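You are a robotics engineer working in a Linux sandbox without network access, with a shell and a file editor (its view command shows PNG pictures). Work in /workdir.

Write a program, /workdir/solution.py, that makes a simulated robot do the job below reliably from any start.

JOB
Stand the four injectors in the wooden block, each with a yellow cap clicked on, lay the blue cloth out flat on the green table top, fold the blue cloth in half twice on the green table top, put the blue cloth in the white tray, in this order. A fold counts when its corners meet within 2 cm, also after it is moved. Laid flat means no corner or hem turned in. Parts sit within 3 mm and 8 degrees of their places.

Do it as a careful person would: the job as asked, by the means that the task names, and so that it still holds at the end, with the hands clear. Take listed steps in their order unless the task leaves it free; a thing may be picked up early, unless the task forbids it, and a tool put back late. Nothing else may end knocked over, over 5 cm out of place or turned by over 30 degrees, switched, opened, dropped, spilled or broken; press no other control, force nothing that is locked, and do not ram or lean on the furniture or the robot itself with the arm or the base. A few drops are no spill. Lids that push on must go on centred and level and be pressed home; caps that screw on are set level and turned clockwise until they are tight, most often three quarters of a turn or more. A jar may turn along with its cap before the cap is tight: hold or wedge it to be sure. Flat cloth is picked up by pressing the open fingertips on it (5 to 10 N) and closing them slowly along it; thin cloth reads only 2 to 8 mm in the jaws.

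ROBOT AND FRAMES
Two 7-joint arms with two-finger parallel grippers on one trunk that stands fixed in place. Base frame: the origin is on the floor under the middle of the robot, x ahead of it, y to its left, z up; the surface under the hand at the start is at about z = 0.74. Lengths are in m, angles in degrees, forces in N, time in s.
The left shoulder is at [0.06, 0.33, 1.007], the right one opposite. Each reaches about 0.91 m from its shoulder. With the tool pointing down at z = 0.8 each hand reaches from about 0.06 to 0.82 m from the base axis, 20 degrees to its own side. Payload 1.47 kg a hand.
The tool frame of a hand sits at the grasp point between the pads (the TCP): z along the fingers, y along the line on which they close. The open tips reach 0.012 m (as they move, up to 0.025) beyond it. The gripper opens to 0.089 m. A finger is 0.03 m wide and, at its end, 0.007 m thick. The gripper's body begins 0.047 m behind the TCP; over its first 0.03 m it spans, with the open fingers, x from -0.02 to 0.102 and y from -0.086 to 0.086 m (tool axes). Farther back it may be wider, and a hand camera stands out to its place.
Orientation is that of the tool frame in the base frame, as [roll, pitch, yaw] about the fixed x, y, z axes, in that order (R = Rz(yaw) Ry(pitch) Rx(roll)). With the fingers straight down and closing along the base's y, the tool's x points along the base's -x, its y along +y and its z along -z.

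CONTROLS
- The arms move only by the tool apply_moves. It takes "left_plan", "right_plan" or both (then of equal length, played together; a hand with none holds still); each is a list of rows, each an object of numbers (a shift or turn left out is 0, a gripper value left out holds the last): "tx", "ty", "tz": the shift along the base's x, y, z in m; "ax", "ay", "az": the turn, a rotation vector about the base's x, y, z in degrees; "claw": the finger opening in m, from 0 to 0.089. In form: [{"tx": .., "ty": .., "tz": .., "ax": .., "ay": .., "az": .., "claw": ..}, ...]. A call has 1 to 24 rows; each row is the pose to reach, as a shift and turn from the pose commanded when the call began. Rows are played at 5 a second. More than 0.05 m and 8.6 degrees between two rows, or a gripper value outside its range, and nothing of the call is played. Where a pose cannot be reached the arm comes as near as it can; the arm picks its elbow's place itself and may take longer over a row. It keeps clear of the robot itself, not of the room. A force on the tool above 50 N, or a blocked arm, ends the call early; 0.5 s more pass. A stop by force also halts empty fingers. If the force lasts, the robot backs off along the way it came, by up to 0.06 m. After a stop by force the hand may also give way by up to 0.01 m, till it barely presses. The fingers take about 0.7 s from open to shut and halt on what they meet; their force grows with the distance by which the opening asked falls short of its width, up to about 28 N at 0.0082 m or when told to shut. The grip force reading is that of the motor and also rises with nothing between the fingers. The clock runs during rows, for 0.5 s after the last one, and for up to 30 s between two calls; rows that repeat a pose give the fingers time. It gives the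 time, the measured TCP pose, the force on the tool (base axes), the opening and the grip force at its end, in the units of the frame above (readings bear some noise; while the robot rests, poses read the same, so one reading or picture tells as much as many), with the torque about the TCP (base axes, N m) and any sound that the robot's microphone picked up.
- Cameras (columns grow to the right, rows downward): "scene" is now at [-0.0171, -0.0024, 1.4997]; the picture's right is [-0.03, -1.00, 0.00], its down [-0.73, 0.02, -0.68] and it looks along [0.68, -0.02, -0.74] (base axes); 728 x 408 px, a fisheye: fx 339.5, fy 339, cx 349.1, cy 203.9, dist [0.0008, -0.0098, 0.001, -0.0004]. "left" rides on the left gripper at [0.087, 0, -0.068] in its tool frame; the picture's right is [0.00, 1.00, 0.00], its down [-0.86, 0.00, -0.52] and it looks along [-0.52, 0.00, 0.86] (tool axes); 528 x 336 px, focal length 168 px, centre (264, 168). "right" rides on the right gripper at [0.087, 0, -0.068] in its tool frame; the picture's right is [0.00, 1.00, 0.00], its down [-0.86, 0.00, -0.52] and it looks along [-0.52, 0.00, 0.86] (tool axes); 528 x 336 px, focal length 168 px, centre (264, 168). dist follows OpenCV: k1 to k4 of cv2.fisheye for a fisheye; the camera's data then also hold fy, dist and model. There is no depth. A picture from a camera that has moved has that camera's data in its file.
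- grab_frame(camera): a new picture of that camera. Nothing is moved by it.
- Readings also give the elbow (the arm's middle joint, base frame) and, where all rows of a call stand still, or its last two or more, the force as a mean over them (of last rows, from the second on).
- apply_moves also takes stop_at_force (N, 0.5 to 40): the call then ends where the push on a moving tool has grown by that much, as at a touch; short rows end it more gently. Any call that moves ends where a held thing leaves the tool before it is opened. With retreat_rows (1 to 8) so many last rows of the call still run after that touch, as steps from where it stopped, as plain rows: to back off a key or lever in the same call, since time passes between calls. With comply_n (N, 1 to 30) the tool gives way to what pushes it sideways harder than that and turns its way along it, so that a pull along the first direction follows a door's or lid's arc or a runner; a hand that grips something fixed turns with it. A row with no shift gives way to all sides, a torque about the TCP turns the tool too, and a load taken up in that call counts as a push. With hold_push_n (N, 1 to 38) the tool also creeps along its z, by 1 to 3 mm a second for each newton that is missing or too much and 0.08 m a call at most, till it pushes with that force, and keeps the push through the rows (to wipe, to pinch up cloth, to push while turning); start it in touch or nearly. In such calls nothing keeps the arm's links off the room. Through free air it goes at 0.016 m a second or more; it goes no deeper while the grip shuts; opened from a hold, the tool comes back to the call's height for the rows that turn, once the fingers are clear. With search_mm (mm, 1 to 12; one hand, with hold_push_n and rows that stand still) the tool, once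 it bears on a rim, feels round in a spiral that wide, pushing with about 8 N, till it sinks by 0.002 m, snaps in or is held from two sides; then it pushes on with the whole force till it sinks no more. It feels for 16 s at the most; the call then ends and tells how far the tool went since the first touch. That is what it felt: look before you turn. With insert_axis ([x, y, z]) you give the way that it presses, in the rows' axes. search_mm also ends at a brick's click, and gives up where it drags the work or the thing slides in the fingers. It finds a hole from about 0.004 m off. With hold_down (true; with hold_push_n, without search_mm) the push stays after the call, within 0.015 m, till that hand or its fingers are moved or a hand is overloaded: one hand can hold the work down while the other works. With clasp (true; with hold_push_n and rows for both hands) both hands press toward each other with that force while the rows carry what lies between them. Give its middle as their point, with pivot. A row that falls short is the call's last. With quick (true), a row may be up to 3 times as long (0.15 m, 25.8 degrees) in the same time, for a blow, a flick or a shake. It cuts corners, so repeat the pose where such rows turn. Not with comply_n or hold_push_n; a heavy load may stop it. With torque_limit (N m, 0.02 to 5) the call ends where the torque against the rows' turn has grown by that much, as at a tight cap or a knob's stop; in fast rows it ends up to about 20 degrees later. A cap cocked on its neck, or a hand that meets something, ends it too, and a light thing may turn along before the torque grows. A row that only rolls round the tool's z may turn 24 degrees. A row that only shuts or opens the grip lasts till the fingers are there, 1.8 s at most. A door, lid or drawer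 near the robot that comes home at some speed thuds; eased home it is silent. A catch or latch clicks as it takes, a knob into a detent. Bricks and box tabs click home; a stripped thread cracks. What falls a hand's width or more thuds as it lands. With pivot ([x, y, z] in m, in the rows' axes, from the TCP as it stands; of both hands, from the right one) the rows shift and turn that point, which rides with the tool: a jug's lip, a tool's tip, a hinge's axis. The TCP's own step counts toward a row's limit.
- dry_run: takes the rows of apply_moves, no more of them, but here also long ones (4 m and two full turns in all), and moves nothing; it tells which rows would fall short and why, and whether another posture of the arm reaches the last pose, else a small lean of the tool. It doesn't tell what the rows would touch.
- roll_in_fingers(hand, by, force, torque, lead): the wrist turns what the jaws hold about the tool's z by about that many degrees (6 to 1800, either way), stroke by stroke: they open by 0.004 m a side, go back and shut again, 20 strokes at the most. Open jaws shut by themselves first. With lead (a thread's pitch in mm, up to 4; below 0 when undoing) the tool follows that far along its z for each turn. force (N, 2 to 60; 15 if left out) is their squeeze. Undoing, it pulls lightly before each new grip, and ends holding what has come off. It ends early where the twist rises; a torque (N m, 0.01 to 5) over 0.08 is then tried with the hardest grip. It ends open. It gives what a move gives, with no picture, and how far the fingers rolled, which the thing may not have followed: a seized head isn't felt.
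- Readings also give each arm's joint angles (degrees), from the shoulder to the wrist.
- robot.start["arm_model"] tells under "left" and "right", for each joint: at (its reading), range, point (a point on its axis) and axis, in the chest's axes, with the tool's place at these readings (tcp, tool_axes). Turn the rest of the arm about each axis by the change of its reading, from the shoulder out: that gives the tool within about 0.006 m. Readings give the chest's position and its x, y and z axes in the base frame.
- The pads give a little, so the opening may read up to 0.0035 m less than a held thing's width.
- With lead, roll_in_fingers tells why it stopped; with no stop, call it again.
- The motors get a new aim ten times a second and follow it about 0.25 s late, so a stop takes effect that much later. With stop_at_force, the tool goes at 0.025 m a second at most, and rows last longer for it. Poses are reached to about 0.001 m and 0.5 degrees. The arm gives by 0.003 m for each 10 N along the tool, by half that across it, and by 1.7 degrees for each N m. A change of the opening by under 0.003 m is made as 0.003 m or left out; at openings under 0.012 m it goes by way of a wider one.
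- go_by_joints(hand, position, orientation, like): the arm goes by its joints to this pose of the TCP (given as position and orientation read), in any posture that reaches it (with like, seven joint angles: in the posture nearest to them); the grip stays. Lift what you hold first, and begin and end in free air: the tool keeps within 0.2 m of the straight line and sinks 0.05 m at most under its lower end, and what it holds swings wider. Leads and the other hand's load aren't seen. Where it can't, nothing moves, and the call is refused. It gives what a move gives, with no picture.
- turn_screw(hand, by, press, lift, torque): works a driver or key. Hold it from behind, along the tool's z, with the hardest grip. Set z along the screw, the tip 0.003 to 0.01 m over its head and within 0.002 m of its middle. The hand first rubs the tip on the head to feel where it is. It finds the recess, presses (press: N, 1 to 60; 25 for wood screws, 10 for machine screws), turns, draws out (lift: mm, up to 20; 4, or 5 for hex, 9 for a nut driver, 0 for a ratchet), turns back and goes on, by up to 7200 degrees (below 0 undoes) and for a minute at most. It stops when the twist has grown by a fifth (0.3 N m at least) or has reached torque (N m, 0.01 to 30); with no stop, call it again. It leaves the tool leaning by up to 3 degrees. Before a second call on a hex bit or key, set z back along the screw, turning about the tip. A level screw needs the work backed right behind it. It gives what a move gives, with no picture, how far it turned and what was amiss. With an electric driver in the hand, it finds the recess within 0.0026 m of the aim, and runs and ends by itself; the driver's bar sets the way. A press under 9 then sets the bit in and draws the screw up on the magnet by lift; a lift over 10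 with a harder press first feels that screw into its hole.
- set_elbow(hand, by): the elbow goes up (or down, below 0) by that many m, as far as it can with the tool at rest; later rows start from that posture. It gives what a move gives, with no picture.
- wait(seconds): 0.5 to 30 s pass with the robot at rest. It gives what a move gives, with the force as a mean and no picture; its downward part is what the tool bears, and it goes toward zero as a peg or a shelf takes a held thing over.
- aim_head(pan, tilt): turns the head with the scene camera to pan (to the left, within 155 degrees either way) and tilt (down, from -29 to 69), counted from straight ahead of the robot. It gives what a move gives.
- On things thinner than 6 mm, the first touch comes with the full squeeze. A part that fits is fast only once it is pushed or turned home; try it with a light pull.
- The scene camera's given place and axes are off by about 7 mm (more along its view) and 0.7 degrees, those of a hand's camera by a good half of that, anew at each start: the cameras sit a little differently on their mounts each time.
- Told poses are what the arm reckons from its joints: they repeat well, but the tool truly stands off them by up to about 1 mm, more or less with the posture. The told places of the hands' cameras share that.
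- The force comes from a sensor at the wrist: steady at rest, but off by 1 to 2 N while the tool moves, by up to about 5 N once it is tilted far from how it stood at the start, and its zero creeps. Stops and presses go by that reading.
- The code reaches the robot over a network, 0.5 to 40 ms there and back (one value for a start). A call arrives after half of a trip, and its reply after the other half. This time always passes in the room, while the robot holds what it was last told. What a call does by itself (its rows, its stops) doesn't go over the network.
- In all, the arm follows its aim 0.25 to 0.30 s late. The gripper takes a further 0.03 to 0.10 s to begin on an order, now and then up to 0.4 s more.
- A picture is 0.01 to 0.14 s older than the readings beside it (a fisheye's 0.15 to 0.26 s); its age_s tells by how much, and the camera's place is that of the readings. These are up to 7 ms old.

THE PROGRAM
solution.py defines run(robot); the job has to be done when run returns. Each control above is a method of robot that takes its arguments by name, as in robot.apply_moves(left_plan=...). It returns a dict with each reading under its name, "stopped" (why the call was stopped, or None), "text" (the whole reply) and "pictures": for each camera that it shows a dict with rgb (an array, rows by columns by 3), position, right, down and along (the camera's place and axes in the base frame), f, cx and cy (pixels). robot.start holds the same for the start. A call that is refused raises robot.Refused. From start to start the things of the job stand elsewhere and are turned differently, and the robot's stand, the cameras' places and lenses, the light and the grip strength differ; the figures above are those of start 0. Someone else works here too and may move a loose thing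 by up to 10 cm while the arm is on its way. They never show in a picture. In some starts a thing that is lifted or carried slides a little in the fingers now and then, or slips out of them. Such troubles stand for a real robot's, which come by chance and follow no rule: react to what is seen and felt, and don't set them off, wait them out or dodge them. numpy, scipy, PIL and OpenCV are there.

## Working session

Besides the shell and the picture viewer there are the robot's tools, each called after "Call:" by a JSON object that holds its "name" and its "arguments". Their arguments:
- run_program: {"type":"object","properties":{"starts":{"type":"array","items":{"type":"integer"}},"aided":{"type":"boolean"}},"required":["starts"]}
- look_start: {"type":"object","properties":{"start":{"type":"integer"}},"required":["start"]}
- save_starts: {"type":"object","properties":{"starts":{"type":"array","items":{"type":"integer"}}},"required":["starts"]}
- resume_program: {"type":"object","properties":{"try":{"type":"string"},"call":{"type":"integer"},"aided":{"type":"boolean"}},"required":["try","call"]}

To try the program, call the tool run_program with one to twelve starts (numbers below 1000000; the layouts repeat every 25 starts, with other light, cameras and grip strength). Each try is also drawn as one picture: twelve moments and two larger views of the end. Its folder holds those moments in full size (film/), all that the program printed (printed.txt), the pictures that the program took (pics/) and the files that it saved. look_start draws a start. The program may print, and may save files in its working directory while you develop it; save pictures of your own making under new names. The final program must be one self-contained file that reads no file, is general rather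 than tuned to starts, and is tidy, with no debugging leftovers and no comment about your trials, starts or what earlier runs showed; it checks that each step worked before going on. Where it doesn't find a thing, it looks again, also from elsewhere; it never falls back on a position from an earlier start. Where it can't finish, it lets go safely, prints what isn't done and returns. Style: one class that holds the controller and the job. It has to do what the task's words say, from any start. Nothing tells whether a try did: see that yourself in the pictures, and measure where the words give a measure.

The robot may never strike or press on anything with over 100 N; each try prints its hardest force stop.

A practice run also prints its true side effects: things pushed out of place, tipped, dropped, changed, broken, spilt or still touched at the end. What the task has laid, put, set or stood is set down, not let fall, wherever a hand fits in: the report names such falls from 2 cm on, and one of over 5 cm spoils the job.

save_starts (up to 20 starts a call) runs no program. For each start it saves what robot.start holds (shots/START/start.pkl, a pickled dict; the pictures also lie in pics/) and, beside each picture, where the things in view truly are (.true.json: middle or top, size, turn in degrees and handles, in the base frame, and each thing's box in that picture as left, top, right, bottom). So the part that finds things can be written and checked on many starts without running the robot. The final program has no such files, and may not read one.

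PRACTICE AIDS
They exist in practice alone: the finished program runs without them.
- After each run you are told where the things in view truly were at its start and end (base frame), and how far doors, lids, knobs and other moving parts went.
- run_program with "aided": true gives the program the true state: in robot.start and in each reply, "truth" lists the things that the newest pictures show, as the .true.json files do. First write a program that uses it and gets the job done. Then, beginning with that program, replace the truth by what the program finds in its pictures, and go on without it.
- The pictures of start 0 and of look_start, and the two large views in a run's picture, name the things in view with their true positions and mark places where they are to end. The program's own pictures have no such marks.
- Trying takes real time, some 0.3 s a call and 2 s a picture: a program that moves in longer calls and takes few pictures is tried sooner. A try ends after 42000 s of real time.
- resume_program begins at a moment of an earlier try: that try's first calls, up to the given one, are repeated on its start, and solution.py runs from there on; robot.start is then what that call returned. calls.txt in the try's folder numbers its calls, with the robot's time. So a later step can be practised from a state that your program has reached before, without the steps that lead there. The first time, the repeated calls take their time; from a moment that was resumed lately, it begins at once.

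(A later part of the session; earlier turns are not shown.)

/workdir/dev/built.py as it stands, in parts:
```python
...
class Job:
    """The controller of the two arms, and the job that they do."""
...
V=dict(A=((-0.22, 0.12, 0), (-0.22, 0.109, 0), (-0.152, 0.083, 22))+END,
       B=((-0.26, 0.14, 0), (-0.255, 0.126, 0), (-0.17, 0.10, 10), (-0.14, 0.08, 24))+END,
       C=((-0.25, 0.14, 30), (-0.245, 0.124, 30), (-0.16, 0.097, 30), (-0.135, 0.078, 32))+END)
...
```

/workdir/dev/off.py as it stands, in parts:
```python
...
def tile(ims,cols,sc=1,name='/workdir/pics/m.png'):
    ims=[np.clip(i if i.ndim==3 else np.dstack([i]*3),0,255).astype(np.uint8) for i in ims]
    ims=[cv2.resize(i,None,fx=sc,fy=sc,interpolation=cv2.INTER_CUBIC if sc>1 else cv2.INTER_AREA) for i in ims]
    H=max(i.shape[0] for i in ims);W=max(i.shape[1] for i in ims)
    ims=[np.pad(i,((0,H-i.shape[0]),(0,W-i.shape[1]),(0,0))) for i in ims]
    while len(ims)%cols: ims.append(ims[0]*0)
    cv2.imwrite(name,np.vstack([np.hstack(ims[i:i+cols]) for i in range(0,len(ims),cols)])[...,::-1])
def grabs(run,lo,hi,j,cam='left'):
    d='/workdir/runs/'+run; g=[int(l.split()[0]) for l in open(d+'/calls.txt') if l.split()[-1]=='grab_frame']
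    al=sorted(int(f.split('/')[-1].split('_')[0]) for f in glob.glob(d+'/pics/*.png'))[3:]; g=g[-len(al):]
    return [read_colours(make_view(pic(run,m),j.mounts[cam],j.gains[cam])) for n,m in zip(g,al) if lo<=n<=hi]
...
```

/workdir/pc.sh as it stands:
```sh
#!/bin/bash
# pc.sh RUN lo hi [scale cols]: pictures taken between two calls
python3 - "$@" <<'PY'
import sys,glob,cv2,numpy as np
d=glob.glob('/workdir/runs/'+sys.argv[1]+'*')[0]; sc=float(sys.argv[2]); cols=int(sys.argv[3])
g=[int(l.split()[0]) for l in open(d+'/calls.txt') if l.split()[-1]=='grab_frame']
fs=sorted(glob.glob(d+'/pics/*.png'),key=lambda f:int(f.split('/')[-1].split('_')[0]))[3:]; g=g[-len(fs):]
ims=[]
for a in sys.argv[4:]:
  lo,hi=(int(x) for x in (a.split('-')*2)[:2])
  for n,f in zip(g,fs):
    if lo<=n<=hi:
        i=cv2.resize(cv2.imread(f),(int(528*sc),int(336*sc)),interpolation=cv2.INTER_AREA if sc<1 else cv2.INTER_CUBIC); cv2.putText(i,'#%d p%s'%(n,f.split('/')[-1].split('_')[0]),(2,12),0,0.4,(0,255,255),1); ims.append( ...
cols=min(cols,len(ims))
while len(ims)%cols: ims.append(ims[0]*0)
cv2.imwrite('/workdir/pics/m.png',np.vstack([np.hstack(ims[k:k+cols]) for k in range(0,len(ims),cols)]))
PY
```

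Call:
{"name": "run_program", "arguments": {"starts": [228,234,229,236,250,251,252,255,256,257,262,263], "aided": true}}

```text
start 228: the program ran to its end; ended at 1302 s after 661 calls; force stops 0; side effects: none; picture: runs/115_start228/film.png
truly, at the start (base frame, m): tested injector middle [0.525, 0.381, 0.784], turned -92.0 degrees; tested injector middle [0.354, 0.3, 0.765], turned 85.0 degrees; tested injector middle [0.52, 0.252, 0.802], turned -90.0 degrees; tested injector middle [0.478, 0.138, 0.753], turned -114.0 degrees; yellow dust cap middle [0.311, 0.306, 0.759], turned 75.0 degrees; yellow dust cap middle [0.28, 0.247, 0.749], turned 88.0 degrees; yellow dust cap middle [0.285, 0.384, 0.748], turned 47.0 degrees; yellow dust cap middle [0.306, 0.201, 0.759], turned -95.0 degrees; blue cloth middle [0.438, -0.409, 0.759], its own corners [[0.553, -0.391, 0.76], [0.475, -0.46, 0.741], [0.374, -0.438, 0.741], [0.451, -0.324, 0.744]], 23% lying open; green table top top [0.62, 0.09, 0.74], turned -90.0 degrees; cloth tray top [0.695, 0.215, 0.744], turned -92.0 degrees; carrying block middle [0.422, 0.275, 0.777], turned -90.0 degrees; red peg middle [0.635, -0.255, 0.746], turned -4.0 degrees; injector board middle [0.43, 0.275, 0.77], turned -90.0 degrees; yellow peg middle [0.635, -0.305, 0.746], turned 5.0 degrees
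truly, at the end (base frame, m): tested injector middle [0.424, 0.343, 0.804], turned -100.0 degrees; tested injector middle [0.423, 0.252, 0.804], turned 120.0 degrees; tested injector middle [0.424, 0.297, 0.804], turned -122.0 degrees; tested injector middle [0.423, 0.205, 0.804], turned -135.0 degrees; blue cloth middle [0.438, -0.409, 0.759], its own corners [[0.553, -0.391, 0.76], [0.475, -0.46, 0.741], [0.374, -0.438, 0.741], [0.451, -0.324, 0.744]], 23% lying open; green table top top [0.62, 0.09, 0.74], turned -90.0 degrees; cloth tray top [0.695, 0.215, 0.744], turned -92.0 degrees; orange t-shirt middle [0.413, 0.563, 0.783], its own corners (two of the hem, then the upper outer ends) [[0.294, 0.563, 0.749], [0.452, 0.579, 0.745], [0.315, 0.447, 0.756], [0.335, 0.644, 0.749]], the middle of its top edge [0.542, 0.492, 0.746], 14% lying open; laundry tray middle [0.42, 0.555, 0.762], turned -90.0 degrees; carrying block middle [0.423, 0.274, 0.777], turned -90.0 degrees; injector board middle [0.43, 0.275, 0.77], turned -90.0 degrees

start 234: the program ran to its end; ended at 912 s after 471 calls; force stops 0; side effects: none; picture: runs/115_start234/film.png
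truly, at the start (base frame, m): tested injector middle [0.52, 0.344, 0.802], turned -90.0 degrees; tested injector middle [0.52, 0.298, 0.802], turned -90.0 degrees; tested injector middle [0.52, 0.252, 0.802], turned -90.0 degrees; tested injector middle [0.52, 0.17, 0.785], turned -100.0 degrees; yellow dust cap middle [0.477, 0.356, 0.759], turned -26.0 degrees; yellow dust cap middle [0.304, 0.135, 0.747], turned -175.0 degrees; yellow dust cap middle [0.357, 0.18, 0.759], turned 144.0 degrees; blue cloth middle [0.413, -0.423, 0.763], its own corners [[0.505, -0.391, 0.745], [0.453, -0.479, 0.741], [0.362, -0.435, 0.741], [0.448, -0.338, 0.741]], 21% lying open; green table top top [0.62, 0.09, 0.74], turned -90.0 degrees; cloth tray top [0.732, 0.18, 0.744], turned -112.0 degrees; carrying block middle [0.422, 0.275, 0.777], turned -90.0 degrees; injector board middle [0.43, 0.275, 0.77], turned -90.0 degrees; orange t-shirt middle [0.413, 0.555, 0.783], its own corners (two of the hem, then the upper outer ends) [[0.294, 0.555, 0.749], [0.452, 0.571, 0.745], [0.314, 0.44, 0.756], [0.335, 0.636, 0.749]], the middle of its top edge [0.541, 0.484, 0.746], 14% lying open; white tray middle [0.732, 0.18, 0.751], turned -112.0 degrees; red peg middle [0.635, -0.255, 0.746], turned -4.0 degrees; laundry tray middle [0.42, 0.547, 0.762], turned -90.0 degrees
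truly, at the end (base frame, m): tested injector middle [0.419, 0.296, 0.804], turned -178.0 degrees; tested injector middle [0.422, 0.249, 0.804], turned -155.0 degrees; tested injector middle [0.425, 0.203, 0.804], turned -120.0 degrees; tested injector middle [0.416, 0.341, 0.804], turned -29.0 degrees; blue cloth middle [0.413, -0.423, 0.763], its own corners [[0.505, -0.391, 0.745], [0.453, -0.479, 0.741], [0.362, -0.435, 0.741], [0.448, -0.338, 0.741]], 21% lying open; green table top top [0.62, 0.09, 0.74], turned -90.0 degrees; cloth tray top [0.732, 0.18, 0.744], turned -112.0 degrees; orange t-shirt middle [0.413, 0.555, 0.783], its own corners (two of the hem, then the upper outer ends) [[0.294, 0.555, 0.749], [0.452, 0.571, 0.745], [0.314, 0.44, 0.756], [0.335, 0.636, 0.749]], the middle of its top edge [0.541, 0.484, 0.746], 14% lying open; laundry tray middle [0.42, 0.547, 0.762], turned -90.0 degrees; carrying block middle [0.42, 0.273, 0.777], turned -86.0 degrees; injector board middle [0.43, 0.275, 0.77], turned -90.0 degrees

start 229: the program ran to its end; ended at 1740 s after 982 calls; force stops 0; side effects: none; picture: runs/115_start229/film.png
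truly, at the start (base frame, m): tested injector middle [0.623, 0.387, 0.764], turned 27.0 degrees; tested injector middle [0.633, 0.459, 0.764], turned -16.0 degrees; tested injector middle [0.67, 0.352, 0.802], turned -90.0 degrees; tested injector middle [0.67, 0.306, 0.802], turned -90.0 degrees; yellow dust cap middle [0.485, 0.444, 0.759], turned -90.0 degrees; yellow dust cap middle [0.459, 0.243, 0.747], turned 0.0 degrees; yellow dust cap middle [0.487, 0.239, 0.747], turned 27.0 degrees; blue cloth middle [0.543, -0.251, 0.763], its own corners [[0.652, -0.252, 0.753], [0.571, -0.303, 0.741], [0.498, -0.261, 0.741], [0.58, -0.164, 0.742]], 22% lying open; green table top top [0.77, 0.19, 0.74], turned -90.0 degrees; cloth tray top [0.84, 0.375, 0.744], turned -90.0 degrees; carrying block middle [0.572, 0.375, 0.777], turned -90.0 degrees; injector board middle [0.58, 0.375, 0.77], turned -90.0 degrees
truly, at the end (base frame, m): tested injector middle [0.574, 0.306, 0.804], turned 116.0 degrees; tested injector middle [0.575, 0.352, 0.804], turned -17.0 degrees; tested injector middle [0.575, 0.444, 0.804], turned -122.0 degrees; tested injector middle [0.575, 0.397, 0.804], turned -46.0 degrees; yellow dust cap middle [0.575, 0.444, 0.845], turned -113.0 degrees; blue cloth middle [0.543, -0.251, 0.763], its own corners [[0.652, -0.252, 0.753], [0.571, -0.303, 0.741], [0.498, -0.261, 0.741], [0.58, -0.164, 0.742]], 22% lying open; green table top top [0.77, 0.19, 0.74], turned -90.0 degrees; cloth tray top [0.84, 0.375, 0.744], turned -90.0 degrees; carrying block middle [0.574, 0.375, 0.777], turned -90.0 degrees; injector board middle [0.58, 0.375, 0.77], turned -90.0 degrees; orange t-shirt middle [0.563, 0.664, 0.783], its own corners (two of the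 hem, then the upper outer ends) [[0.444, 0.664, 0.749], [0.602, 0.68, 0.745], [0.465, 0.548, 0.756], [0.485, 0.745, 0.749]], the middle of its top edge [0.692, 0.593, 0.746], 14% lying open; laundry tray middle [0.57, 0.655, 0.762], turned -90.0 degrees

start 236: the program ran to its end; ended at 1426 s after 781 calls; force stops 0; side effects: none; picture: runs/115_start236/film.png
truly, at the start (base frame, m): tested injector middle [0.677, 0.341, 0.752], turned 91.0 degrees; tested injector middle [0.67, 0.248, 0.802], turned -90.0 degrees; tested injector middle [0.67, 0.202, 0.802], turned -90.0 degrees; tested injector middle [0.67, 0.156, 0.802], turned -90.0 degrees; yellow dust cap middle [0.447, 0.177, 0.759], turned 176.0 degrees; yellow dust cap middle [0.49, 0.166, 0.759], turned 89.0 degrees; yellow dust cap middle [0.461, 0.332, 0.748], turned -179.0 degrees; blue cloth middle [0.591, -0.407, 0.761], its own corners [[0.66, -0.324, 0.754], [0.65, -0.444, 0.741], [0.528, -0.422, 0.741], [0.621, -0.36, 0.777]], 20% lying open; green table top top [0.77, 0.04, 0.74], turned -90.0 degrees; cloth tray top [0.87, 0.183, 0.744], turned -102.0 degrees; orange t-shirt middle [0.563, 0.509, 0.783], its own corners (two of the hem, then the upper outer ends) [[0.444, 0.508, 0.749], [0.601, 0.526, 0.745], [0.467, 0.391, 0.757], [0.484, 0.589, 0.749]], the middle of its top edge [0.692, 0.44, 0.746], 14% lying open; laundry tray middle [0.57, 0.501, 0.762], turned -89.0 degrees
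truly, at the end (base frame, m): tested injector middle [0.573, 0.156, 0.804], turned 158.0 degrees; tested injector middle [0.575, 0.293, 0.804], turned -16.0 degrees; tested injector middle [0.574, 0.247, 0.804], turned -87.0 degrees; tested injector middle [0.574, 0.201, 0.804], turned -91.0 degrees; blue cloth middle [0.591, -0.407, 0.761], its own corners [[0.66, -0.324, 0.754], [0.65, -0.444, 0.741], [0.528, -0.422, 0.741], [0.621, -0.36, 0.777]], 20% lying open; green table top top [0.77, 0.04, 0.74], turned -90.0 degrees; cloth tray top [0.87, 0.183, 0.744], turned -102.0 degrees; orange t-shirt middle [0.562, 0.514, 0.783], its own corners (two of the hem, then the upper outer ends) [[0.443, 0.513, 0.749], [0.6, 0.532, 0.745], [0.467, 0.396, 0.757], [0.483, 0.594, 0.749]], the middle of its top edge [0.692, 0.445, 0.746], 14% lying open; laundry tray middle [0.569, 0.507, 0.762], turned -89.0 degrees; carrying block middle [0.574, 0.225, 0.777], turned -91.0 degrees

start 250: the program ran to its end; ended at 1218 s after 540 calls; force stops 0; side effects: none; picture: runs/115_start250/film.png
truly, at the start (base frame, m): tested injector middle [0.479, 0.44, 0.765], turned 80.0 degrees; tested injector middle [0.352, 0.429, 0.765], turned 96.0 degrees; tested injector middle [0.52, 0.402, 0.802], turned -90.0 degrees; tested injector middle [0.52, 0.356, 0.802], turned -90.0 degrees; yellow dust cap middle [0.3, 0.455, 0.759], turned 31.0 degrees; yellow dust cap middle [0.313, 0.287, 0.747], turned -14.0 degrees; yellow dust cap middle [0.359, 0.501, 0.759], turned -96.0 degrees; yellow dust cap middle [0.324, 0.373, 0.759], turned 127.0 degrees; blue cloth middle [0.406, -0.185, 0.763], its own corners [[0.502, -0.134, 0.741], [0.456, -0.232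, 0.741], [0.359, -0.193, 0.801], [0.428, -0.095, 0.741]], 21% lying open; green table top top [0.62, 0.24, 0.74], turned -90.0 degrees; cloth tray top [0.719, 0.362, 0.744], turned -97.0 degrees; carrying block middle [0.422, 0.425, 0.777], turned -90.0 degrees; red peg middle [0.635, -0.105, 0.746], turned -4.0 degrees; yellow peg middle [0.635, -0.155, 0.746], turned 5.0 degrees; injector board middle [0.43, 0.425, 0.77], turned -90.0 degrees; peg tin middle [0.745, -0.125, 0.755], turned 0.0 degrees
truly, at the end (base frame, m): tested injector middle [0.479, 0.44, 0.765], turned 80.0 degrees; tested injector middle [0.352, 0.429, 0.765], turned 96.0 degrees; tested injector middle [0.52, 0.402, 0.802], turned -90.0 degrees; tested injector middle [0.52, 0.356, 0.802], turned -90.0 degrees; blue cloth middle [0.703, 0.362, 0.749], its own corners [[0.611, 0.311, 0.755], [0.618, 0.304, 0.747], [0.616, 0.306, 0.749], [0.614, 0.305, 0.751]], 25% lying open; green table top top [0.62, 0.24, 0.74], turned -90.0 degrees; cloth tray top [0.719, 0.362, 0.744], turned -97.0 degrees; carrying block middle [0.422, 0.425, 0.777], turned -90.0 degrees; injector board middle [0.43, 0.425, 0.77], turned -90.0 degrees; orange t-shirt middle [0.413, 0.705, 0.783], its own corners (two of the hem, then the upper outer ends) [[0.294, 0.705, 0.749], [0.452, 0.721, 0.745], [0.314, 0.59, 0.756], [0.335, 0.786, 0.749]], the middle of its top edge [0.541, 0.634, 0.746], 14% lying open; laundry tray middle [0.42, 0.697, 0.762], turned -90.0 degrees

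start 251: the program ran to its end; ended at 485 s after 238 calls; force stops 0; side effects: none; picture: runs/115_start251/film.png
truly, at the start (base frame, m): tested injector middle [0.57, 0.344, 0.802], turned -90.0 degrees; tested injector middle [0.57, 0.298, 0.802], turned -90.0 degrees; tested injector middle [0.57, 0.252, 0.802], turned -90.0 degrees; tested injector middle [0.57, 0.206, 0.802], turned -90.0 degrees; yellow dust cap middle [0.528, 0.278, 0.759], turned -95.0 degrees; yellow dust cap middle [0.529, 0.33, 0.759], turned 143.0 degrees; yellow dust cap middle [0.407, 0.355, 0.759], turned 63.0 degrees; blue cloth middle [0.413, -0.366, 0.757], its own corners [[0.519, -0.292, 0.741], [0.479, -0.402, 0.741], [0.343, -0.378, 0.741], [0.331, -0.284, 0.741]], 29% lying open; green table top top [0.67, 0.09, 0.74], turned -90.0 degrees; cloth tray top [0.74, 0.275, 0.744], turned -90.0 degrees; carrying block middle [0.472, 0.275, 0.777], turned -90.0 degrees; injector board middle [0.48, 0.275, 0.77], turned -90.0 degrees; orange t-shirt middle [0.463, 0.555, 0.783], its own corners (two of the hem, then the upper outer ends) [[0.344, 0.555, 0.749], [0.502, 0.571, 0.745], [0.364, 0.44, 0.756], [0.385, 0.636, 0.749]], the middle of its top edge [0.591, 0.484, 0.746], 14% lying open; laundry tray middle [0.47, 0.547, 0.762], turned -90.0 degrees
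truly, at the end (base frame, m): tested injector middle [0.57, 0.344, 0.802], turned -90.0 degrees; tested injector middle [0.57, 0.298, 0.802], turned -90.0 degrees; tested injector middle [0.57, 0.252, 0.802], turned -90.0 degrees; tested injector middle [0.57, 0.206, 0.802], turned -90.0 degrees; blue cloth middle [0.482, -0.057, 0.748], its own corners [[0.415, -0.129, 0.744], [0.414, -0.123, 0.749], [0.371, -0.059, 0.741], [0.426, -0.161, 0.741]], 28% lying open; green table top top [0.67, 0.09, 0.74], turned -90.0 degrees; cloth tray top [0.74, 0.275, 0.744], turned -90.0 degrees; orange t-shirt middle [0.463, 0.555, 0.783], its own corners (two of the hem, then the upper outer ends) [[0.344, 0.555, 0.749], [0.502, 0.571, 0.745], [0.364, 0.44, 0.756], [0.385, 0.636, 0.749]], the middle of its top edge [0.591, 0.484, 0.746], 14% lying open; laundry tray middle [0.47, 0.547, 0.762], turned -90.0 degrees; carrying block middle [0.472, 0.275, 0.777], turned -90.0 degrees; injector board middle [0.48, 0.275, 0.77], turned -90.0 degrees

start 252: the program ran to its end; ended at 718 s after 339 calls; force stops 0; side effects: none; picture: runs/115_start252/film.png
truly, at the start (base frame, m): tested injector middle [0.52, 0.394, 0.802], turned -90.0 degrees; tested injector middle [0.48, 0.324, 0.765], turned 97.0 degrees; tested injector middle [0.52, 0.302, 0.802], turned -90.0 degrees; tested injector middle [0.521, 0.179, 0.753], turned -173.0 degrees; yellow dust cap middle [0.368, 0.358, 0.759], turned 149.0 degrees; yellow dust cap middle [0.357, 0.415, 0.759], turned 63.0 degrees; yellow dust cap middle [0.311, 0.294, 0.759], turned 176.0 degrees; yellow dust cap middle [0.323, 0.23, 0.759], turned -57.0 degrees; blue cloth middle [0.406, -0.314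, 0.758], its own corners [[0.52, -0.283, 0.758], [0.465, -0.36, 0.741], [0.354, -0.352, 0.741], [0.396, -0.221, 0.742]], 25% lying open; green table top top [0.62, 0.14, 0.74], turned -90.0 degrees; cloth tray top [0.728, 0.295, 0.744], turned -103.0 degrees; carrying block middle [0.422, 0.325, 0.777], turned -90.0 degrees; injector board middle [0.43, 0.325, 0.77], turned -90.0 degrees; orange t-shirt middle [0.413, 0.605, 0.783], its own corners (two of the hem, then the upper outer ends) [[0.294, 0.605, 0.749], [0.452, 0.621, 0.745], [0.314, 0.49, 0.756], [0.335, 0.686, 0.749]], the middle of its top edge [0.541, 0.534, 0.746], 14% lying open; red peg middle [0.635, -0.205, 0.746], turned -4.0 degrees; laundry tray middle [0.42, 0.597, 0.762], turned -90.0 degrees
truly, at the end (base frame, m): tested injector middle [0.52, 0.394, 0.802], turned -90.0 degrees; tested injector middle [0.48, 0.324, 0.765], turned 97.0 degrees; tested injector middle [0.52, 0.302, 0.802], turned -90.0 degrees; tested injector middle [0.524, 0.179, 0.752], turned -150.0 degrees; blue cloth middle [0.709, 0.284, 0.749], its own corners [[0.614, 0.232, 0.748], [0.617, 0.228, 0.75], [0.614, 0.246, 0.75], [0.618, 0.231, 0.745]], 26% lying open; green table top top [0.62, 0.14, 0.74], turned -90.0 degrees; cloth tray top [0.728, 0.295, 0.744], turned -103.0 degrees; carrying block middle [0.422, 0.325, 0.777], turned -90.0 degrees; orange t-shirt middle [0.413, 0.605, 0.783], its own corners (two of the hem, then the upper outer ends) [[0.294, 0.605, 0.749], [0.452, 0.621, 0.745], [0.314, 0.49, 0.756], [0.335, 0.686, 0.749]], the middle of its top edge [0.541, 0.534, 0.746], 14% lying open; injector board middle [0.43, 0.325, 0.77], turned -90.0 degrees; laundry tray middle [0.42, 0.597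, 0.762], turned -90.0 degrees

start 255: the program ran to its end; ended at 662 s after 309 calls; force stops 0; side effects: none; picture: runs/115_start255/film.png
truly, at the start (base frame, m): tested injector middle [0.57, 0.344, 0.802], turned -90.0 degrees; tested injector middle [0.57, 0.298, 0.802], turned -90.0 degrees; tested injector middle [0.57, 0.252, 0.802], turned -90.0 degrees; tested injector middle [0.57, 0.206, 0.802], turned -90.0 degrees; yellow dust cap middle [0.357, 0.352, 0.759], turned 44.0 degrees; yellow dust cap middle [0.392, 0.323, 0.759], turned -179.0 degrees; yellow dust cap middle [0.358, 0.251, 0.759], turned -65.0 degrees; yellow dust cap middle [0.534, 0.341, 0.759], turned -178.0 degrees; blue cloth middle [0.464, -0.365, 0.757], its own corners [[0.593, -0.367, 0.741], [0.509, -0.436, 0.741], [0.407, -0.371, 0.741], [0.472, -0.239, 0.741]], 30% lying open; green table top top [0.67, 0.09, 0.74], turned -90.0 degrees; cloth tray top [0.754, 0.264, 0.744], turned -95.0 degrees; carrying block middle [0.472, 0.275, 0.777], turned -90.0 degrees; injector board middle [0.48, 0.275, 0.77], turned -90.0 degrees
truly, at the end (base frame, m): tested injector middle [0.57, 0.344, 0.802], turned -90.0 degrees; tested injector middle [0.57, 0.298, 0.802], turned -90.0 degrees; tested injector middle [0.57, 0.252, 0.802], turned -90.0 degrees; tested injector middle [0.57, 0.206, 0.802], turned -90.0 degrees; blue cloth middle [0.48, -0.032, 0.746], its own corners [[0.392, -0.082, 0.741], [0.405, -0.097, 0.741], [0.408, -0.132, 0.741], [0.442, -0.105, 0.751]], 28% lying open; green table top top [0.67, 0.09, 0.74], turned -90.0 degrees; cloth tray top [0.754, 0.264, 0.744], turned -95.0 degrees; orange t-shirt middle [0.463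, 0.555, 0.783], its own corners (two of the hem, then the upper outer ends) [[0.344, 0.555, 0.749], [0.502, 0.571, 0.745], [0.364, 0.439, 0.756], [0.386, 0.636, 0.749]], the middle of its top edge [0.591, 0.484, 0.746], 14% lying open; laundry tray middle [0.47, 0.547, 0.762], turned -90.0 degrees; carrying block middle [0.472, 0.275, 0.777], turned -90.0 degrees; injector board middle [0.48, 0.275, 0.77], turned -90.0 degrees

start 256: the program ran to its end; ended at 706 s after 340 calls; force stops 0; side effects: none; picture: runs/115_start256/film.png
truly, at the start (base frame, m): tested injector middle [0.283, 0.281, 0.765], turned 1.0 degrees; tested injector middle [0.47, 0.298, 0.802], turned -90.0 degrees; tested injector middle [0.431, 0.302, 0.765], turned -82.0 degrees; tested injector middle [0.29, 0.184, 0.764], turned 123.0 degrees; yellow dust cap middle [0.312, 0.333, 0.759], turned 59.0 degrees; yellow dust cap middle [0.48, 0.165, 0.747], turned -55.0 degrees; yellow dust cap middle [0.237, 0.203, 0.748], turned -90.0 degrees; yellow dust cap middle [0.251, 0.369, 0.759], turned -62.0 degrees; blue cloth middle [0.339, -0.38, 0.757], its own corners [[0.454, -0.371, 0.745], [0.395, -0.428, 0.741], [0.295, -0.393, 0.741], [0.236, -0.297, 0.741]], 29% lying open; green table top top [0.57, 0.09, 0.74], turned -90.0 degrees; cloth tray top [0.658, 0.263, 0.744], turned -88.0 degrees; carrying block middle [0.372, 0.275, 0.777], turned -90.0 degrees; injector board middle [0.38, 0.275, 0.77], turned -90.0 degrees; white tray middle [0.658, 0.263, 0.751], turned -88.0 degrees; orange t-shirt middle [0.363, 0.555, 0.783], its own corners (two of the hem, then the upper outer ends) [[0.244, 0.555, 0.749], [0.402, 0.571, 0.745], [0.264, 0.439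, 0.756], [0.286, 0.636, 0.749]], the middle of its top edge [0.491, 0.484, 0.746], 14% lying open; laundry tray middle [0.37, 0.547, 0.762], turned -90.0 degrees
truly, at the end (base frame, m): tested injector middle [0.283, 0.281, 0.765], turned 1.0 degrees; tested injector middle [0.47, 0.298, 0.802], turned -90.0 degrees; tested injector middle [0.431, 0.302, 0.765], turned -82.0 degrees; tested injector middle [0.29, 0.184, 0.764], turned 123.0 degrees; yellow dust cap middle [0.48, 0.165, 0.747], turned -55.0 degrees; yellow dust cap middle [0.237, 0.203, 0.748], turned -90.0 degrees; yellow dust cap middle [0.251, 0.369, 0.759], turned -62.0 degrees; blue cloth middle [0.64, 0.262, 0.749], its own corners [[0.557, 0.194, 0.753], [0.559, 0.202, 0.756], [0.559, 0.194, 0.745], [0.559, 0.194, 0.747]], 25% lying open; green table top top [0.57, 0.09, 0.74], turned -90.0 degrees; cloth tray top [0.658, 0.263, 0.744], turned -88.0 degrees; orange t-shirt middle [0.363, 0.555, 0.783], its own corners (two of the hem, then the upper outer ends) [[0.244, 0.555, 0.749], [0.402, 0.571, 0.745], [0.264, 0.439, 0.756], [0.286, 0.636, 0.749]], the middle of its top edge [0.491, 0.484, 0.746], 14% lying open; laundry tray middle [0.37, 0.547, 0.762], turned -90.0 degrees; carrying block middle [0.372, 0.275, 0.777], turned -90.0 degrees; injector board middle [0.38, 0.275, 0.77], turned -90.0 degrees; yellow peg middle [0.585, -0.305, 0.746], turned 5.0 degrees; red peg middle [0.585, -0.255, 0.746], turned -4.0 degrees

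start 257: the program ran to its end; ended at 674 s after 323 calls; force stops 0; side effects: none; picture: runs/115_start257/film.png
truly, at the start (base frame, m): tested injector middle [0.526, 0.408, 0.764], turned 25.0 degrees; tested injector middle [0.57, 0.348, 0.802], turned -90.0 degrees; tested injector middle [0.57, 0.302, 0.802], turned -90.0 degrees; tested injector middle [0.57, 0.256, 0.802], turned -90.0 degrees; yellow dust cap middle [0.361, 0.404, 0.759], turned 56.0 degrees; yellow dust cap middle [0.417, 0.417, 0.759], turned -14.0 degrees; yellow dust cap middle [0.423, 0.34, 0.759], turned 6.0 degrees; yellow dust cap middle [0.529, 0.365, 0.759], turned -113.0 degrees; blue cloth middle [0.448, -0.347, 0.76], its own corners [[0.546, -0.312, 0.741], [0.493, -0.415, 0.741], [0.369, -0.354, 0.741], [0.491, -0.298, 0.786]], 24% lying open; green table top top [0.67, 0.14, 0.74], turned -90.0 degrees; cloth tray top [0.778, 0.266, 0.744], turned -104.0 degrees; carrying block middle [0.472, 0.325, 0.777], turned -90.0 degrees; injector board middle [0.48, 0.325, 0.77], turned -90.0 degrees
truly, at the end (base frame, m): tested injector middle [0.526, 0.408, 0.764], turned 25.0 degrees; tested injector middle [0.57, 0.348, 0.802], turned -90.0 degrees; tested injector middle [0.57, 0.302, 0.802], turned -90.0 degrees; tested injector middle [0.57, 0.256, 0.802], turned -90.0 degrees; yellow dust cap middle [0.361, 0.404, 0.759], turned 56.0 degrees; yellow dust cap middle [0.529, 0.365, 0.759], turned -113.0 degrees; blue cloth middle [0.759, 0.257, 0.749], its own corners [[0.668, 0.2, 0.747], [0.671, 0.195, 0.752], [0.671, 0.212, 0.752], [0.671, 0.2, 0.745]], 26% lying open; green table top top [0.67, 0.14, 0.74], turned -90.0 degrees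; cloth tray top [0.778, 0.266, 0.744], turned -104.0 degrees; carrying block middle [0.472, 0.325, 0.777], turned -90.0 degrees; orange t-shirt middle [0.463, 0.606, 0.783], its own corners (two of the hem, then the upper outer ends) [[0.344, 0.606, 0.749], [0.502, 0.622, 0.745], [0.364, 0.49, 0.756], [0.385, 0.687, 0.749]], the middle of its top edge [0.591, 0.534, 0.746], 14% lying open; injector board middle [0.48, 0.325, 0.77], turned -90.0 degrees; laundry tray middle [0.47, 0.598, 0.762], turned -90.0 degrees

start 262: the program ran to its end; ended at 622 s after 293 calls; force stops 0; side effects: none; picture: runs/115_start262/film.png
truly, at the start (base frame, m): tested injector middle [0.52, 0.394, 0.802], turned -90.0 degrees; tested injector middle [0.481, 0.395, 0.764], turned -161.0 degrees; tested injector middle [0.461, 0.345, 0.764], turned 0.0 degrees; tested injector middle [0.479, 0.264, 0.781], turned -53.0 degrees; yellow dust cap middle [0.346, 0.268, 0.759], turned -115.0 degrees; yellow dust cap middle [0.331, 0.433, 0.748], turned 0.0 degrees; yellow dust cap middle [0.31, 0.193, 0.747], turned -105.0 degrees; yellow dust cap middle [0.372, 0.409, 0.759], turned -101.0 degrees; blue cloth middle [0.447, -0.34, 0.76], its own corners [[0.555, -0.309, 0.747], [0.512, -0.403, 0.741], [0.356, -0.345, 0.741], [0.445, -0.255, 0.748]], 24% lying open; green table top top [0.62, 0.14, 0.74], turned -90.0 degrees; cloth tray top [0.723, 0.309, 0.744], turned -86.0 degrees; carrying block middle [0.418, 0.325, 0.777], turned -91.0 degrees; injector board middle [0.43, 0.325, 0.77], turned -90.0 degrees; white tray middle [0.723, 0.309, 0.751], turned -86.0 degrees; orange t-shirt middle [0.413, 0.605, 0.783], its own corners (two of the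 hem, then the upper outer ends) [[0.294, 0.605, 0.749], [0.452, 0.621, 0.745], [0.314, 0.489, 0.756], [0.336, 0.686, 0.749]], the middle of its top edge [0.541, 0.534, 0.746], 14% lying open; laundry tray middle [0.42, 0.597, 0.762], turned -90.0 degrees
truly, at the end (base frame, m): tested injector middle [0.52, 0.394, 0.802], turned -90.0 degrees; tested injector middle [0.481, 0.395, 0.764], turned -161.0 degrees; tested injector middle [0.479, 0.264, 0.781], turned -53.0 degrees; yellow dust cap middle [0.31, 0.193, 0.747], turned -105.0 degrees; blue cloth middle [0.476, 0.009, 0.747], its own corners [[0.369, 0.01, 0.742], [0.389, -0.06, 0.744], [0.413, -0.066, 0.743], [0.411, -0.06, 0.748]], 28% lying open; green table top top [0.62, 0.14, 0.74], turned -90.0 degrees; cloth tray top [0.723, 0.309, 0.744], turned -86.0 degrees; carrying block middle [0.418, 0.325, 0.777], turned -91.0 degrees; orange t-shirt middle [0.413, 0.605, 0.783], its own corners (two of the hem, then the upper outer ends) [[0.294, 0.605, 0.749], [0.452, 0.621, 0.745], [0.314, 0.489, 0.756], [0.336, 0.686, 0.749]], the middle of its top edge [0.541, 0.534, 0.746], 14% lying open; injector board middle [0.43, 0.325, 0.77], turned -90.0 degrees; laundry tray middle [0.42, 0.597, 0.762], turned -90.0 degrees

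start 263: the program ran to its end; ended at 1002 s after 467 calls; force stops 0; side effects: none; picture: runs/115_start263/film.png
truly, at the start (base frame, m): tested injector middle [0.67, 0.294, 0.802], turned -90.0 degrees; tested injector middle [0.67, 0.248, 0.802], turned -90.0 degrees; tested injector middle [0.67, 0.202, 0.802], turned -90.0 degrees; tested injector middle [0.67, 0.156, 0.802], turned -90.0 degrees; yellow dust cap middle [0.464, 0.317, 0.759], turned 75.0 degrees; yellow dust cap middle [0.458, 0.233, 0.759], turned 136.0 degrees; yellow dust cap middle [0.469, 0.177, 0.759], turned 54.0 degrees; blue cloth middle [0.558, -0.399, 0.757], its own corners [[0.683, -0.403, 0.741], [0.604, -0.473, 0.741], [0.48, -0.414, 0.741], [0.51, -0.272, 0.741]], 37% lying open; green table top top [0.77, 0.04, 0.74], turned -90.0 degrees; cloth tray top [0.871, 0.193, 0.744], turned -87.0 degrees; orange t-shirt middle [0.563, 0.505, 0.783], its own corners (two of the hem, then the upper outer ends) [[0.444, 0.505, 0.749], [0.602, 0.521, 0.745], [0.464, 0.39, 0.756], [0.485, 0.586, 0.749]], the middle of its top edge [0.691, 0.434, 0.746], 14% lying open; laundry tray middle [0.57, 0.497, 0.762], turned -90.0 degrees
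truly, at the end (base frame, m): tested injector middle [0.67, 0.294, 0.802], turned -90.0 degrees; tested injector middle [0.67, 0.248, 0.802], turned -90.0 degrees; tested injector middle [0.67, 0.202, 0.802], turned -90.0 degrees; tested injector middle [0.67, 0.156, 0.802], turned -90.0 degrees; yellow dust cap middle [0.464, 0.317, 0.759], turned 75.0 degrees; blue cloth middle [0.85, 0.18, 0.749], its own corners [[0.772, 0.108, 0.745], [0.774, 0.109, 0.746], [0.771, 0.11, 0.751], [0.779, 0.118, 0.759]], 25% lying open; green table top top [0.77, 0.04, 0.74], turned -90.0 degrees; cloth tray top [0.871, 0.193, 0.744], turned -87.0 degrees; orange t-shirt middle [0.563, 0.505, 0.783], its own corners (two of the hem, then the upper outer ends) [[0.444, 0.505, 0.749], [0.602, 0.521, 0.745], [0.464, 0.39, 0.756], [0.485, 0.586, 0.749]], the middle of its top edge [0.691, 0.434, 0.746], 14% lying open; laundry tray middle [0.57, 0.497, 0.762], turned -90.0 degrees; carrying block middle [0.572, 0.225, 0.777], turned -90.0 degrees
```

```bash
cd /workdir; for s in 250 251 252 255 256 257 262 263; do echo == $s; grep -h "^> " runs/115_start$s/log.txt | grep -v took | cut -c3-100; done; ./h.sh 115 | cut -c1-330
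```

```text
== 250
A    S28 (14,19,1) (1,-1,1) (-1,-2,4) (-6,1,10) w3.6
hang S45 (-53,15,-99) (-62,0,-115) (-66,-7,-113) (-70,-26,-107) w3.6
B    S30 (15,22,1) (3,-1,1) (-2,-1,4) (-5,1,10) w3.6
hang S44 (-53,13,-101) (-63,2,-115) (-65,-6,-111) (-72,-27,-103) w3.6
C    S31 (15,22,1) (2,-1,1) (-2,-1,3) (-6,1,9) w3.6
C    S31 (15,22,1) (2,-1,1) (-1,-2,3) (-6,1,9) w3.6
tray True
== 251
hang S64 (-70,9,-86) (-57,31,-139) (-62,-6,-116) (-60,-25,-108) w4.9
B    S79 (-27,40,1) (41,0,1) (1,-5,2) (-1,0,6) w4.9
hang S64 (-93,-13,-71) (-50,10,-113) (-71,-18,-108) (-70,-30,-100) w4.9
C    S98 (-19,72,28) (41,-1,1) (1,-5,4) (-1,1,8) w4.6
A    S70 (-32,53,1) (9,-4,1) (0,-3,6) (0,3,9) w4.6
C    S117 (-43,68,1) (12,-35,1) (0,-3,4) (0,3,9) w4.6
== 252
hang S21 (-46,15,-119) (-52,6,-119) (-50,-6,-119) (-54,-2,-113) w4.7
C    S10 (0,3,1) (-2,0,4) (4,-5,5) (0,0,6) w4.7
A    S10 (1,5,1) (-2,0,4) (3,-4,5) (-1,1,6) w4.3
hang S24 (-69,9,-112) (-71,-7,-115) (-65,-14,-117) (-69,-13,-111) w4.3
B    S14 (0,8,1) (0,-1,4) (5,-5,5) (0,1,6) w4.3
C    S11 (2,4,1) (-1,-2,5) (4,-6,5) (-1,2,6) w4.3
tray True
== 255
hang S64 (-81,13,-105) (-71,2,-110) (-62,-4,-138) (-35,-32,-108) w4.0
C    S56 (-15,16,1) (-2,6,1) (3,-32,1) (35,-5,11) w4.0
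A    S58 (-14,14,1) (-2,3,1) (2,-2,1) (37,-8,16) w4.0
hang S70 (-79,18,-105) (-69,2,-112) (-58,8,-138) (-28,-29,-115) w3.6
B    S59 (-15,19,1) (-2,6,1) (2,-30,1) (37,-6,13) w3.6
C    S56 (-15,18,1) (-1,4,1) (1,-31,1) (35,-4,11) w3.6
== 256
A    S13 (-5,6,1) (1,-2,2) (-1,-3,9) (2,2,10) w4.0
hang S18 (-72,-2,-108) (-65,-8,-114) (-67,-16,-113) (-64,-18,-107) w4.0
B    S15 (-6,6,1) (0,-2,2) (0,-5,9) (2,2,11) w4.0
hang S20 (-67,-7,-112) (-61,-10,-116) (-67,-17,-113) (-66,-24,-102) w4.0
C    S15 (-6,7,1) (1,-4,2) (-1,-4,10) (1,4,12) w4.0
C    S14 (-5,7,1) (-1,-3,2) (1,-4,9) (2,3,12) w4.4
tray True
== 257
hang S17 (-69,9,-112) (-70,7,-116) (-66,-6,-118) (-68,-8,-109) w6.5
B    S12 (-2,5,1) (-1,-2,3) (2,-6,5) (1,2,6) w6.1
hang S15 (-59,3,-117) (-65,-2,-119) (-59,-9,-120) (-61,-10,-109) w4.0
C    S17 (-2,10,1) (-1,-3,2) (5,-5,5) (1,3,7) w4.0
A    S13 (0,5,1) (-3,-2,2) (3,-6,7) (0,2,8) w4.0
C    S15 (-1,7,1) (-2,-2,3) (4,-6,7) (1,2,8) w4.0
tray True
== 262
A    S90 (-25,71,5) (-14,3,3) (17,-9,2) (14,-3,8) w4.0
hang S91 (-83,48,-51) (-89,10,-104) (-58,-1,-110) (-64,-20,-109) w4.0
B    S88 (-27,70,3) (-12,3,3) (15,-7,3) (13,-3,8) w4.0
hang S80 (-86,39,-57) (-85,2,-111) (-56,-11,-112) (-66,-21,-104) w3.6
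C    S87 (-29,69,4) (-11,0,3) (14,-7,3) (11,-1,6) w3.6
C    S87 (-30,70,4) (-11,0,3) (13,-6,3) (11,0,7) w3.6
== 263
hang S35 (-44,0,-124) (-37,-6,-119) (-42,-24,-121) (-40,-33,-113) w3.8
B    S22 (-12,10,1) (0,-1,1) (0,-2,9) (3,1,15) w3.8
hang S37 (-54,11,-116) (-49,0,-113) (-61,-13,-112) (-60,-23,-104) w3.8
C    S18 (-5,9,1) (1,-1,1) (-1,-1,9) (4,1,15) w3.8
A    S19 (-5,9,1) (0,0,1) (0,-3,5) (5,0,14) w3.5
C    S18 (-5,10,1) (1,-1,1) (-1,-3,5) (4,1,13) w3.5
tray True
228 DONE 661
229 DONE 982
234 DONE 471
236 DONE 781
250 
  #427 m1 6  2 op 78.8 w 4.3 asym -3.9 rest 197 S31(-13,-24)(-16,-24)(-21,-22) m2 4 | TRAY sp-252 S31(-13,-24)(-16,-24)(-21,-22) m 4 w0.0108 | TRAY sp15 S13(-3,2)(-4,1)(-7,7) m 8 | TRAY sp15 S13(-2,2)(-4,1)(-7,7) m 10 DONE 540
251 
  #182 m1 6  2 op 83.2 w 4.9 asym 19.6 rest 220 S116(55,-102)(44,-70)(43,-64) m2 42 DONE 238
252 
  #226 m1 7  2 op 82.4 w 4.7 asym 0.3 rest 200 S11(-3,-6)(2,-10)(-3,-3) m2 10 w0.0094 | TRAY sp19 S17(-4,1)(-1,-2)(-3,15) m 7 | TRAY sp19 S18(-4,1)(-1,-3)(-4,15) m 8 DONE 339
255 
  #253 m1 5  2 op 81.1 w 4.0 asym -19.1 rest 220 S56(13,-15)(16,-50)(50,-23) m2 48 DONE 309
256 
  #227 m1 5  2 op 82.3 w 4.4 asym 1.1 rest 200 S14(4,-10)(5,-11)(6,-4) m2 6 w0.0068 | TRAY sp17 S14(0,1)(-1,0)(1,9) m 11 | TRAY sp17 S14(0,0)(-2,0)(0,8) m 11 DONE 340
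257 
  #212 m1 7  2 op 83.0 w 6.5 asym 1.2 rest 209 S15(-1,-9)(5,-13)(2,-5) m2 8 w0.0065 | TRAY sp24 S19(-3,0)(1,14)(1,-5) m 11 | TRAY sp25 S17(-3,0)(0,-5)(0,12) m 8 DONE 323
262 
  #236 m1 5  2 op 81.8 w 4.0 asym 5.0 rest 204 S88(44,-76)(20,-70)(42,-70) m2 40 DONE 293
263 
  #355 m1 7  2 op 82.1 w 3.8 asym -1.3 rest 201 S17(5,-11)(4,-13)(9,-9) m2 4 w0.0083 | TRAY sp16 S18(2,1)(0,2)(7,11) m 14 | TRAY sp16 S19(2,1)(-1,2)(7,10) m 14 DONE 467
```

```bash
cd /workdir && for s in 250 251 252 255 256 257 262 263; do echo $s $(grep -h "^> took" runs/115_start$s/log.txt | cut -c3-100) $(grep -B1 mis1 runs/115_start$s/log.txt | head -1 | cut -d' ' -f1,7-) $(grep -h " loop" runs/115_start$s/log.txt); done; ./pc.sh 115_start262 0.9 3 238-262; cp pics/m.png pics/m2.png;  ./pc.sh 115_start251 0.9 3 184-208
```

```text
250 took S196 (8,93,12) (4,101,5) (-4,-95,1) (-6,-93,8) w4.3 #427 S317 (-127,-154,7) (-119,154,13) (-124,162,5) (-126,-155,1) #452 loop 2 op 78.8 w 4.3 asym -3.9 rest 197
251 took S217 (-31,74,2) (-5,139,1) (5,-78,1) (6,-74,5) w4.9 #182 S318 (-127,-159,1) (-126,-155,5) (-122,156,13) (-127,159,1) #206 loop 2 op 83.2 w 4.9 asym 19.6 rest 220
252 took S200 (4,99,3) (2,99,1) (-2,-101,2) (-3,-99,3) w4.7 #226 S318 (-127,157,1) (-128,-161,2) (-129,-159,3) (-127,157,3) #250 loop 2 op 82.4 w 4.7 asym 0.3 rest 200
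255 took S224 (-4,103,2) (-1,101,1) (1,-121,1) (9,-101,8) w4.0 #253 S319 (-127,159,2) (-124,156,1) (-127,-160,1) (-126,-156,10) #277 loop 2 op 81.1 w 4.0 asym -19.1 rest 220
256 took S199 (-1,96,3) (-1,96,1) (1,-103,3) (2,-96,5) w4.4 #227 S319 (-126,-160,4) (-126,-154,5) (-126,159,3) (-126,158,1) #251 loop 2 op 82.3 w 4.4 asym 1.1 rest 200
257 took S206 (1,101,3) (0,102,1) (-1,-104,2) (0,-101,3) w6.5 #212 S317 (-126,156,1) (-126,-161,1) (-125,-158,3) (-125,155,3) #236 loop 2 op 83.0 w 6.5 asym 1.2 rest 209
262 took S196 (-15,79,3) (-7,114,1) (9,-81,1) (7,-79,6) w4.0 #236 S313 (-126,157,2) (-126,156,1) (-125,-156,1) (-126,-156,6) #260 loop 2 op 81.8 w 4.0 asym 5.0 rest 204
263 took S196 (-3,98,11) (-2,95,8) (1,-98,5) (4,-95,10) w3.8 #355 S316 (-124,161,12) (-122,156,8) (-126,-155,6) (-123,-153,10) #379 loop 2 op 82.1 w 3.8 asym -1.3 rest 201
```

View /workdir/pics/m2.png

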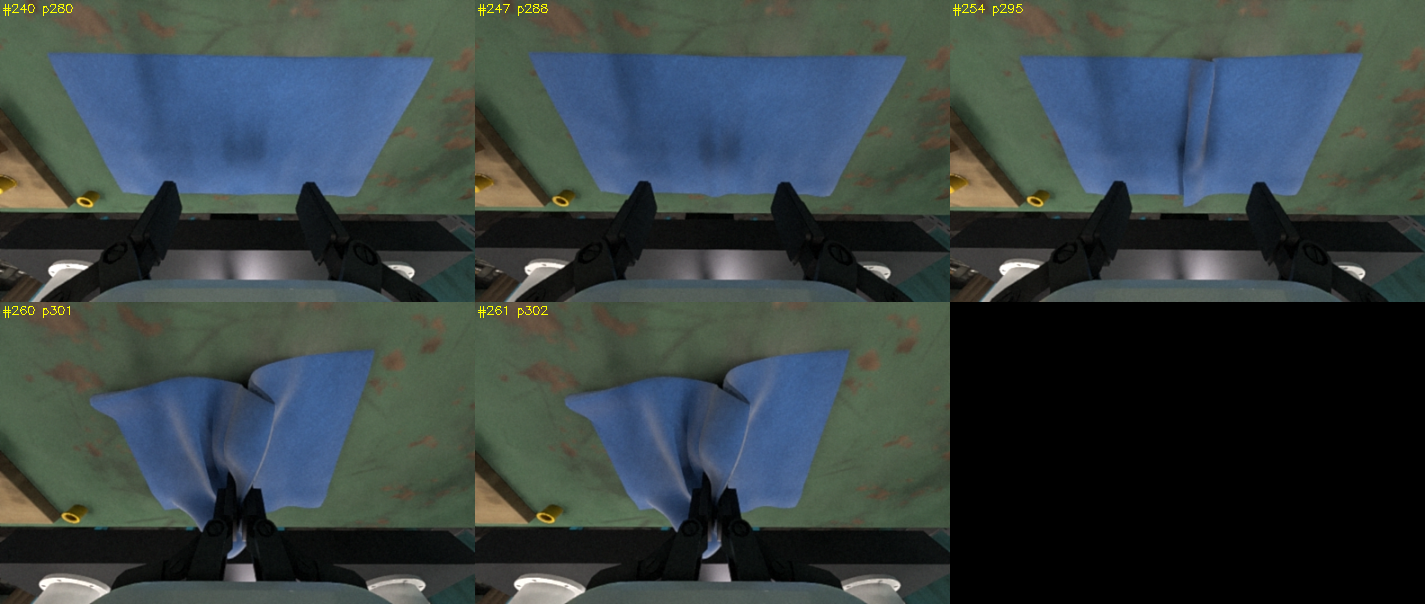

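View /workdir/pics/m.png

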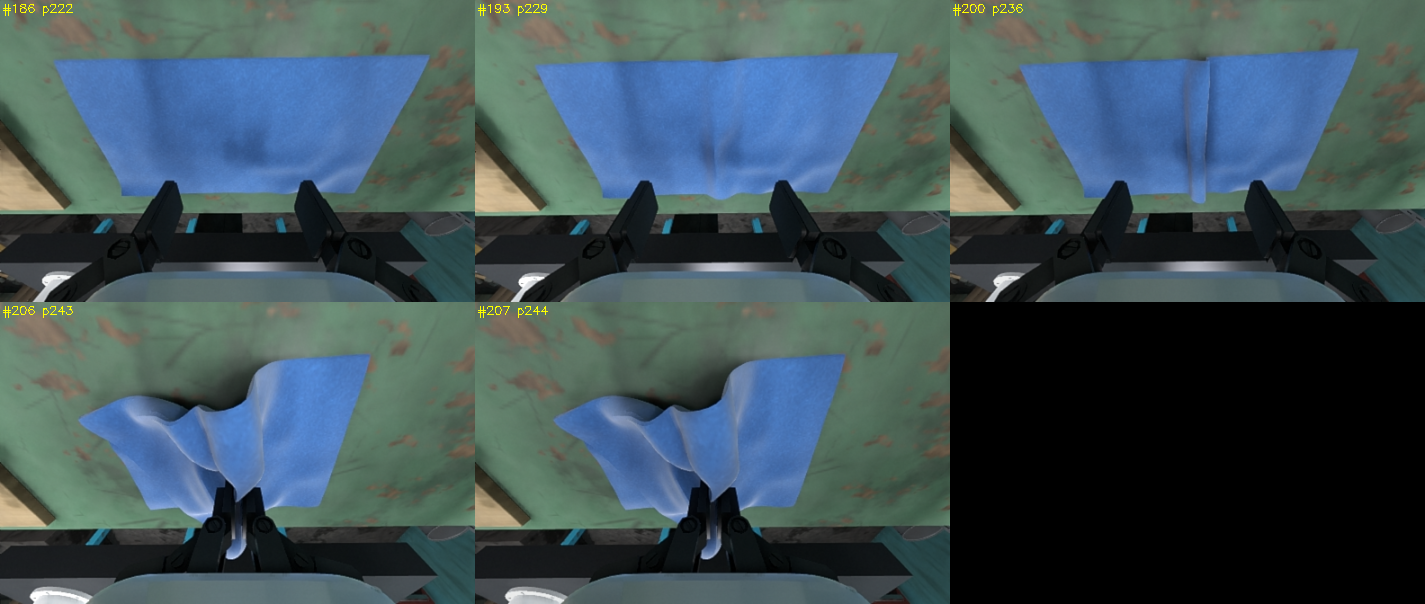

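```bash
cd /workdir && for s in 251 262 255; do sed -n '/mis1/,/took/p' runs/115_start$s/log.txt | cut -c1-160; done; sed -n '200,207p' runs/115_start251/calls.txt | tr '\n' ';'; sed -n '244,251p' runs/115_start252/calls.txt| tr '\n' ';'; cat > /tmp/t.py <<'E'
exec(open('/workdir/dev/off.py').read())
ims=[]
for s,n in ((250,452),(252,250),(255,277),(256,251),(257,236),(263,379)):
    j=Job(R); V=grabs('115_start%d'%s,n-14,n,j)
    ims+=[v.rgb[30:300,90:440] for v in V[-2:]]
tile(ims,4)
E
python3 /tmp/t.py
```

```text
  mis1 0.0060
  #206 loop 2 op 83.2 w 4.9 asym 19.6 rest 220
> took S217 (-31,74,2) (-5,139,1) (5,-78,1) (6,-74,5) w4.9
  mis1 0.0050
  #260 loop 2 op 81.8 w 4.0 asym 5.0 rest 204
> took S196 (-15,79,3) (-7,114,1) (9,-81,1) (7,-79,6) w4.0
  mis1 0.0050
  #277 loop 2 op 81.1 w 4.0 asym -19.1 rest 220
> took S224 (-4,103,2) (-1,101,1) (1,-121,1) (9,-101,8) w4.0
200 407.8 s grab_frame;201 409.8 s apply_moves;202 410.9 s apply_moves;203 414.7 s apply_moves;204 416.5 s apply_moves;205 417.6 s wait;206 417.6 s grab_frame;207 417.6 s grab_frame;244 536.7 s grab_frame;245 538.7 s apply_moves;246 539.9 s apply_moves;247 550.0 s apply_moves;248 551.8 s apply_moves;249 552.8 s wait;250 552.8 s grab_frame;251 552.8 s grab_frame;
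```

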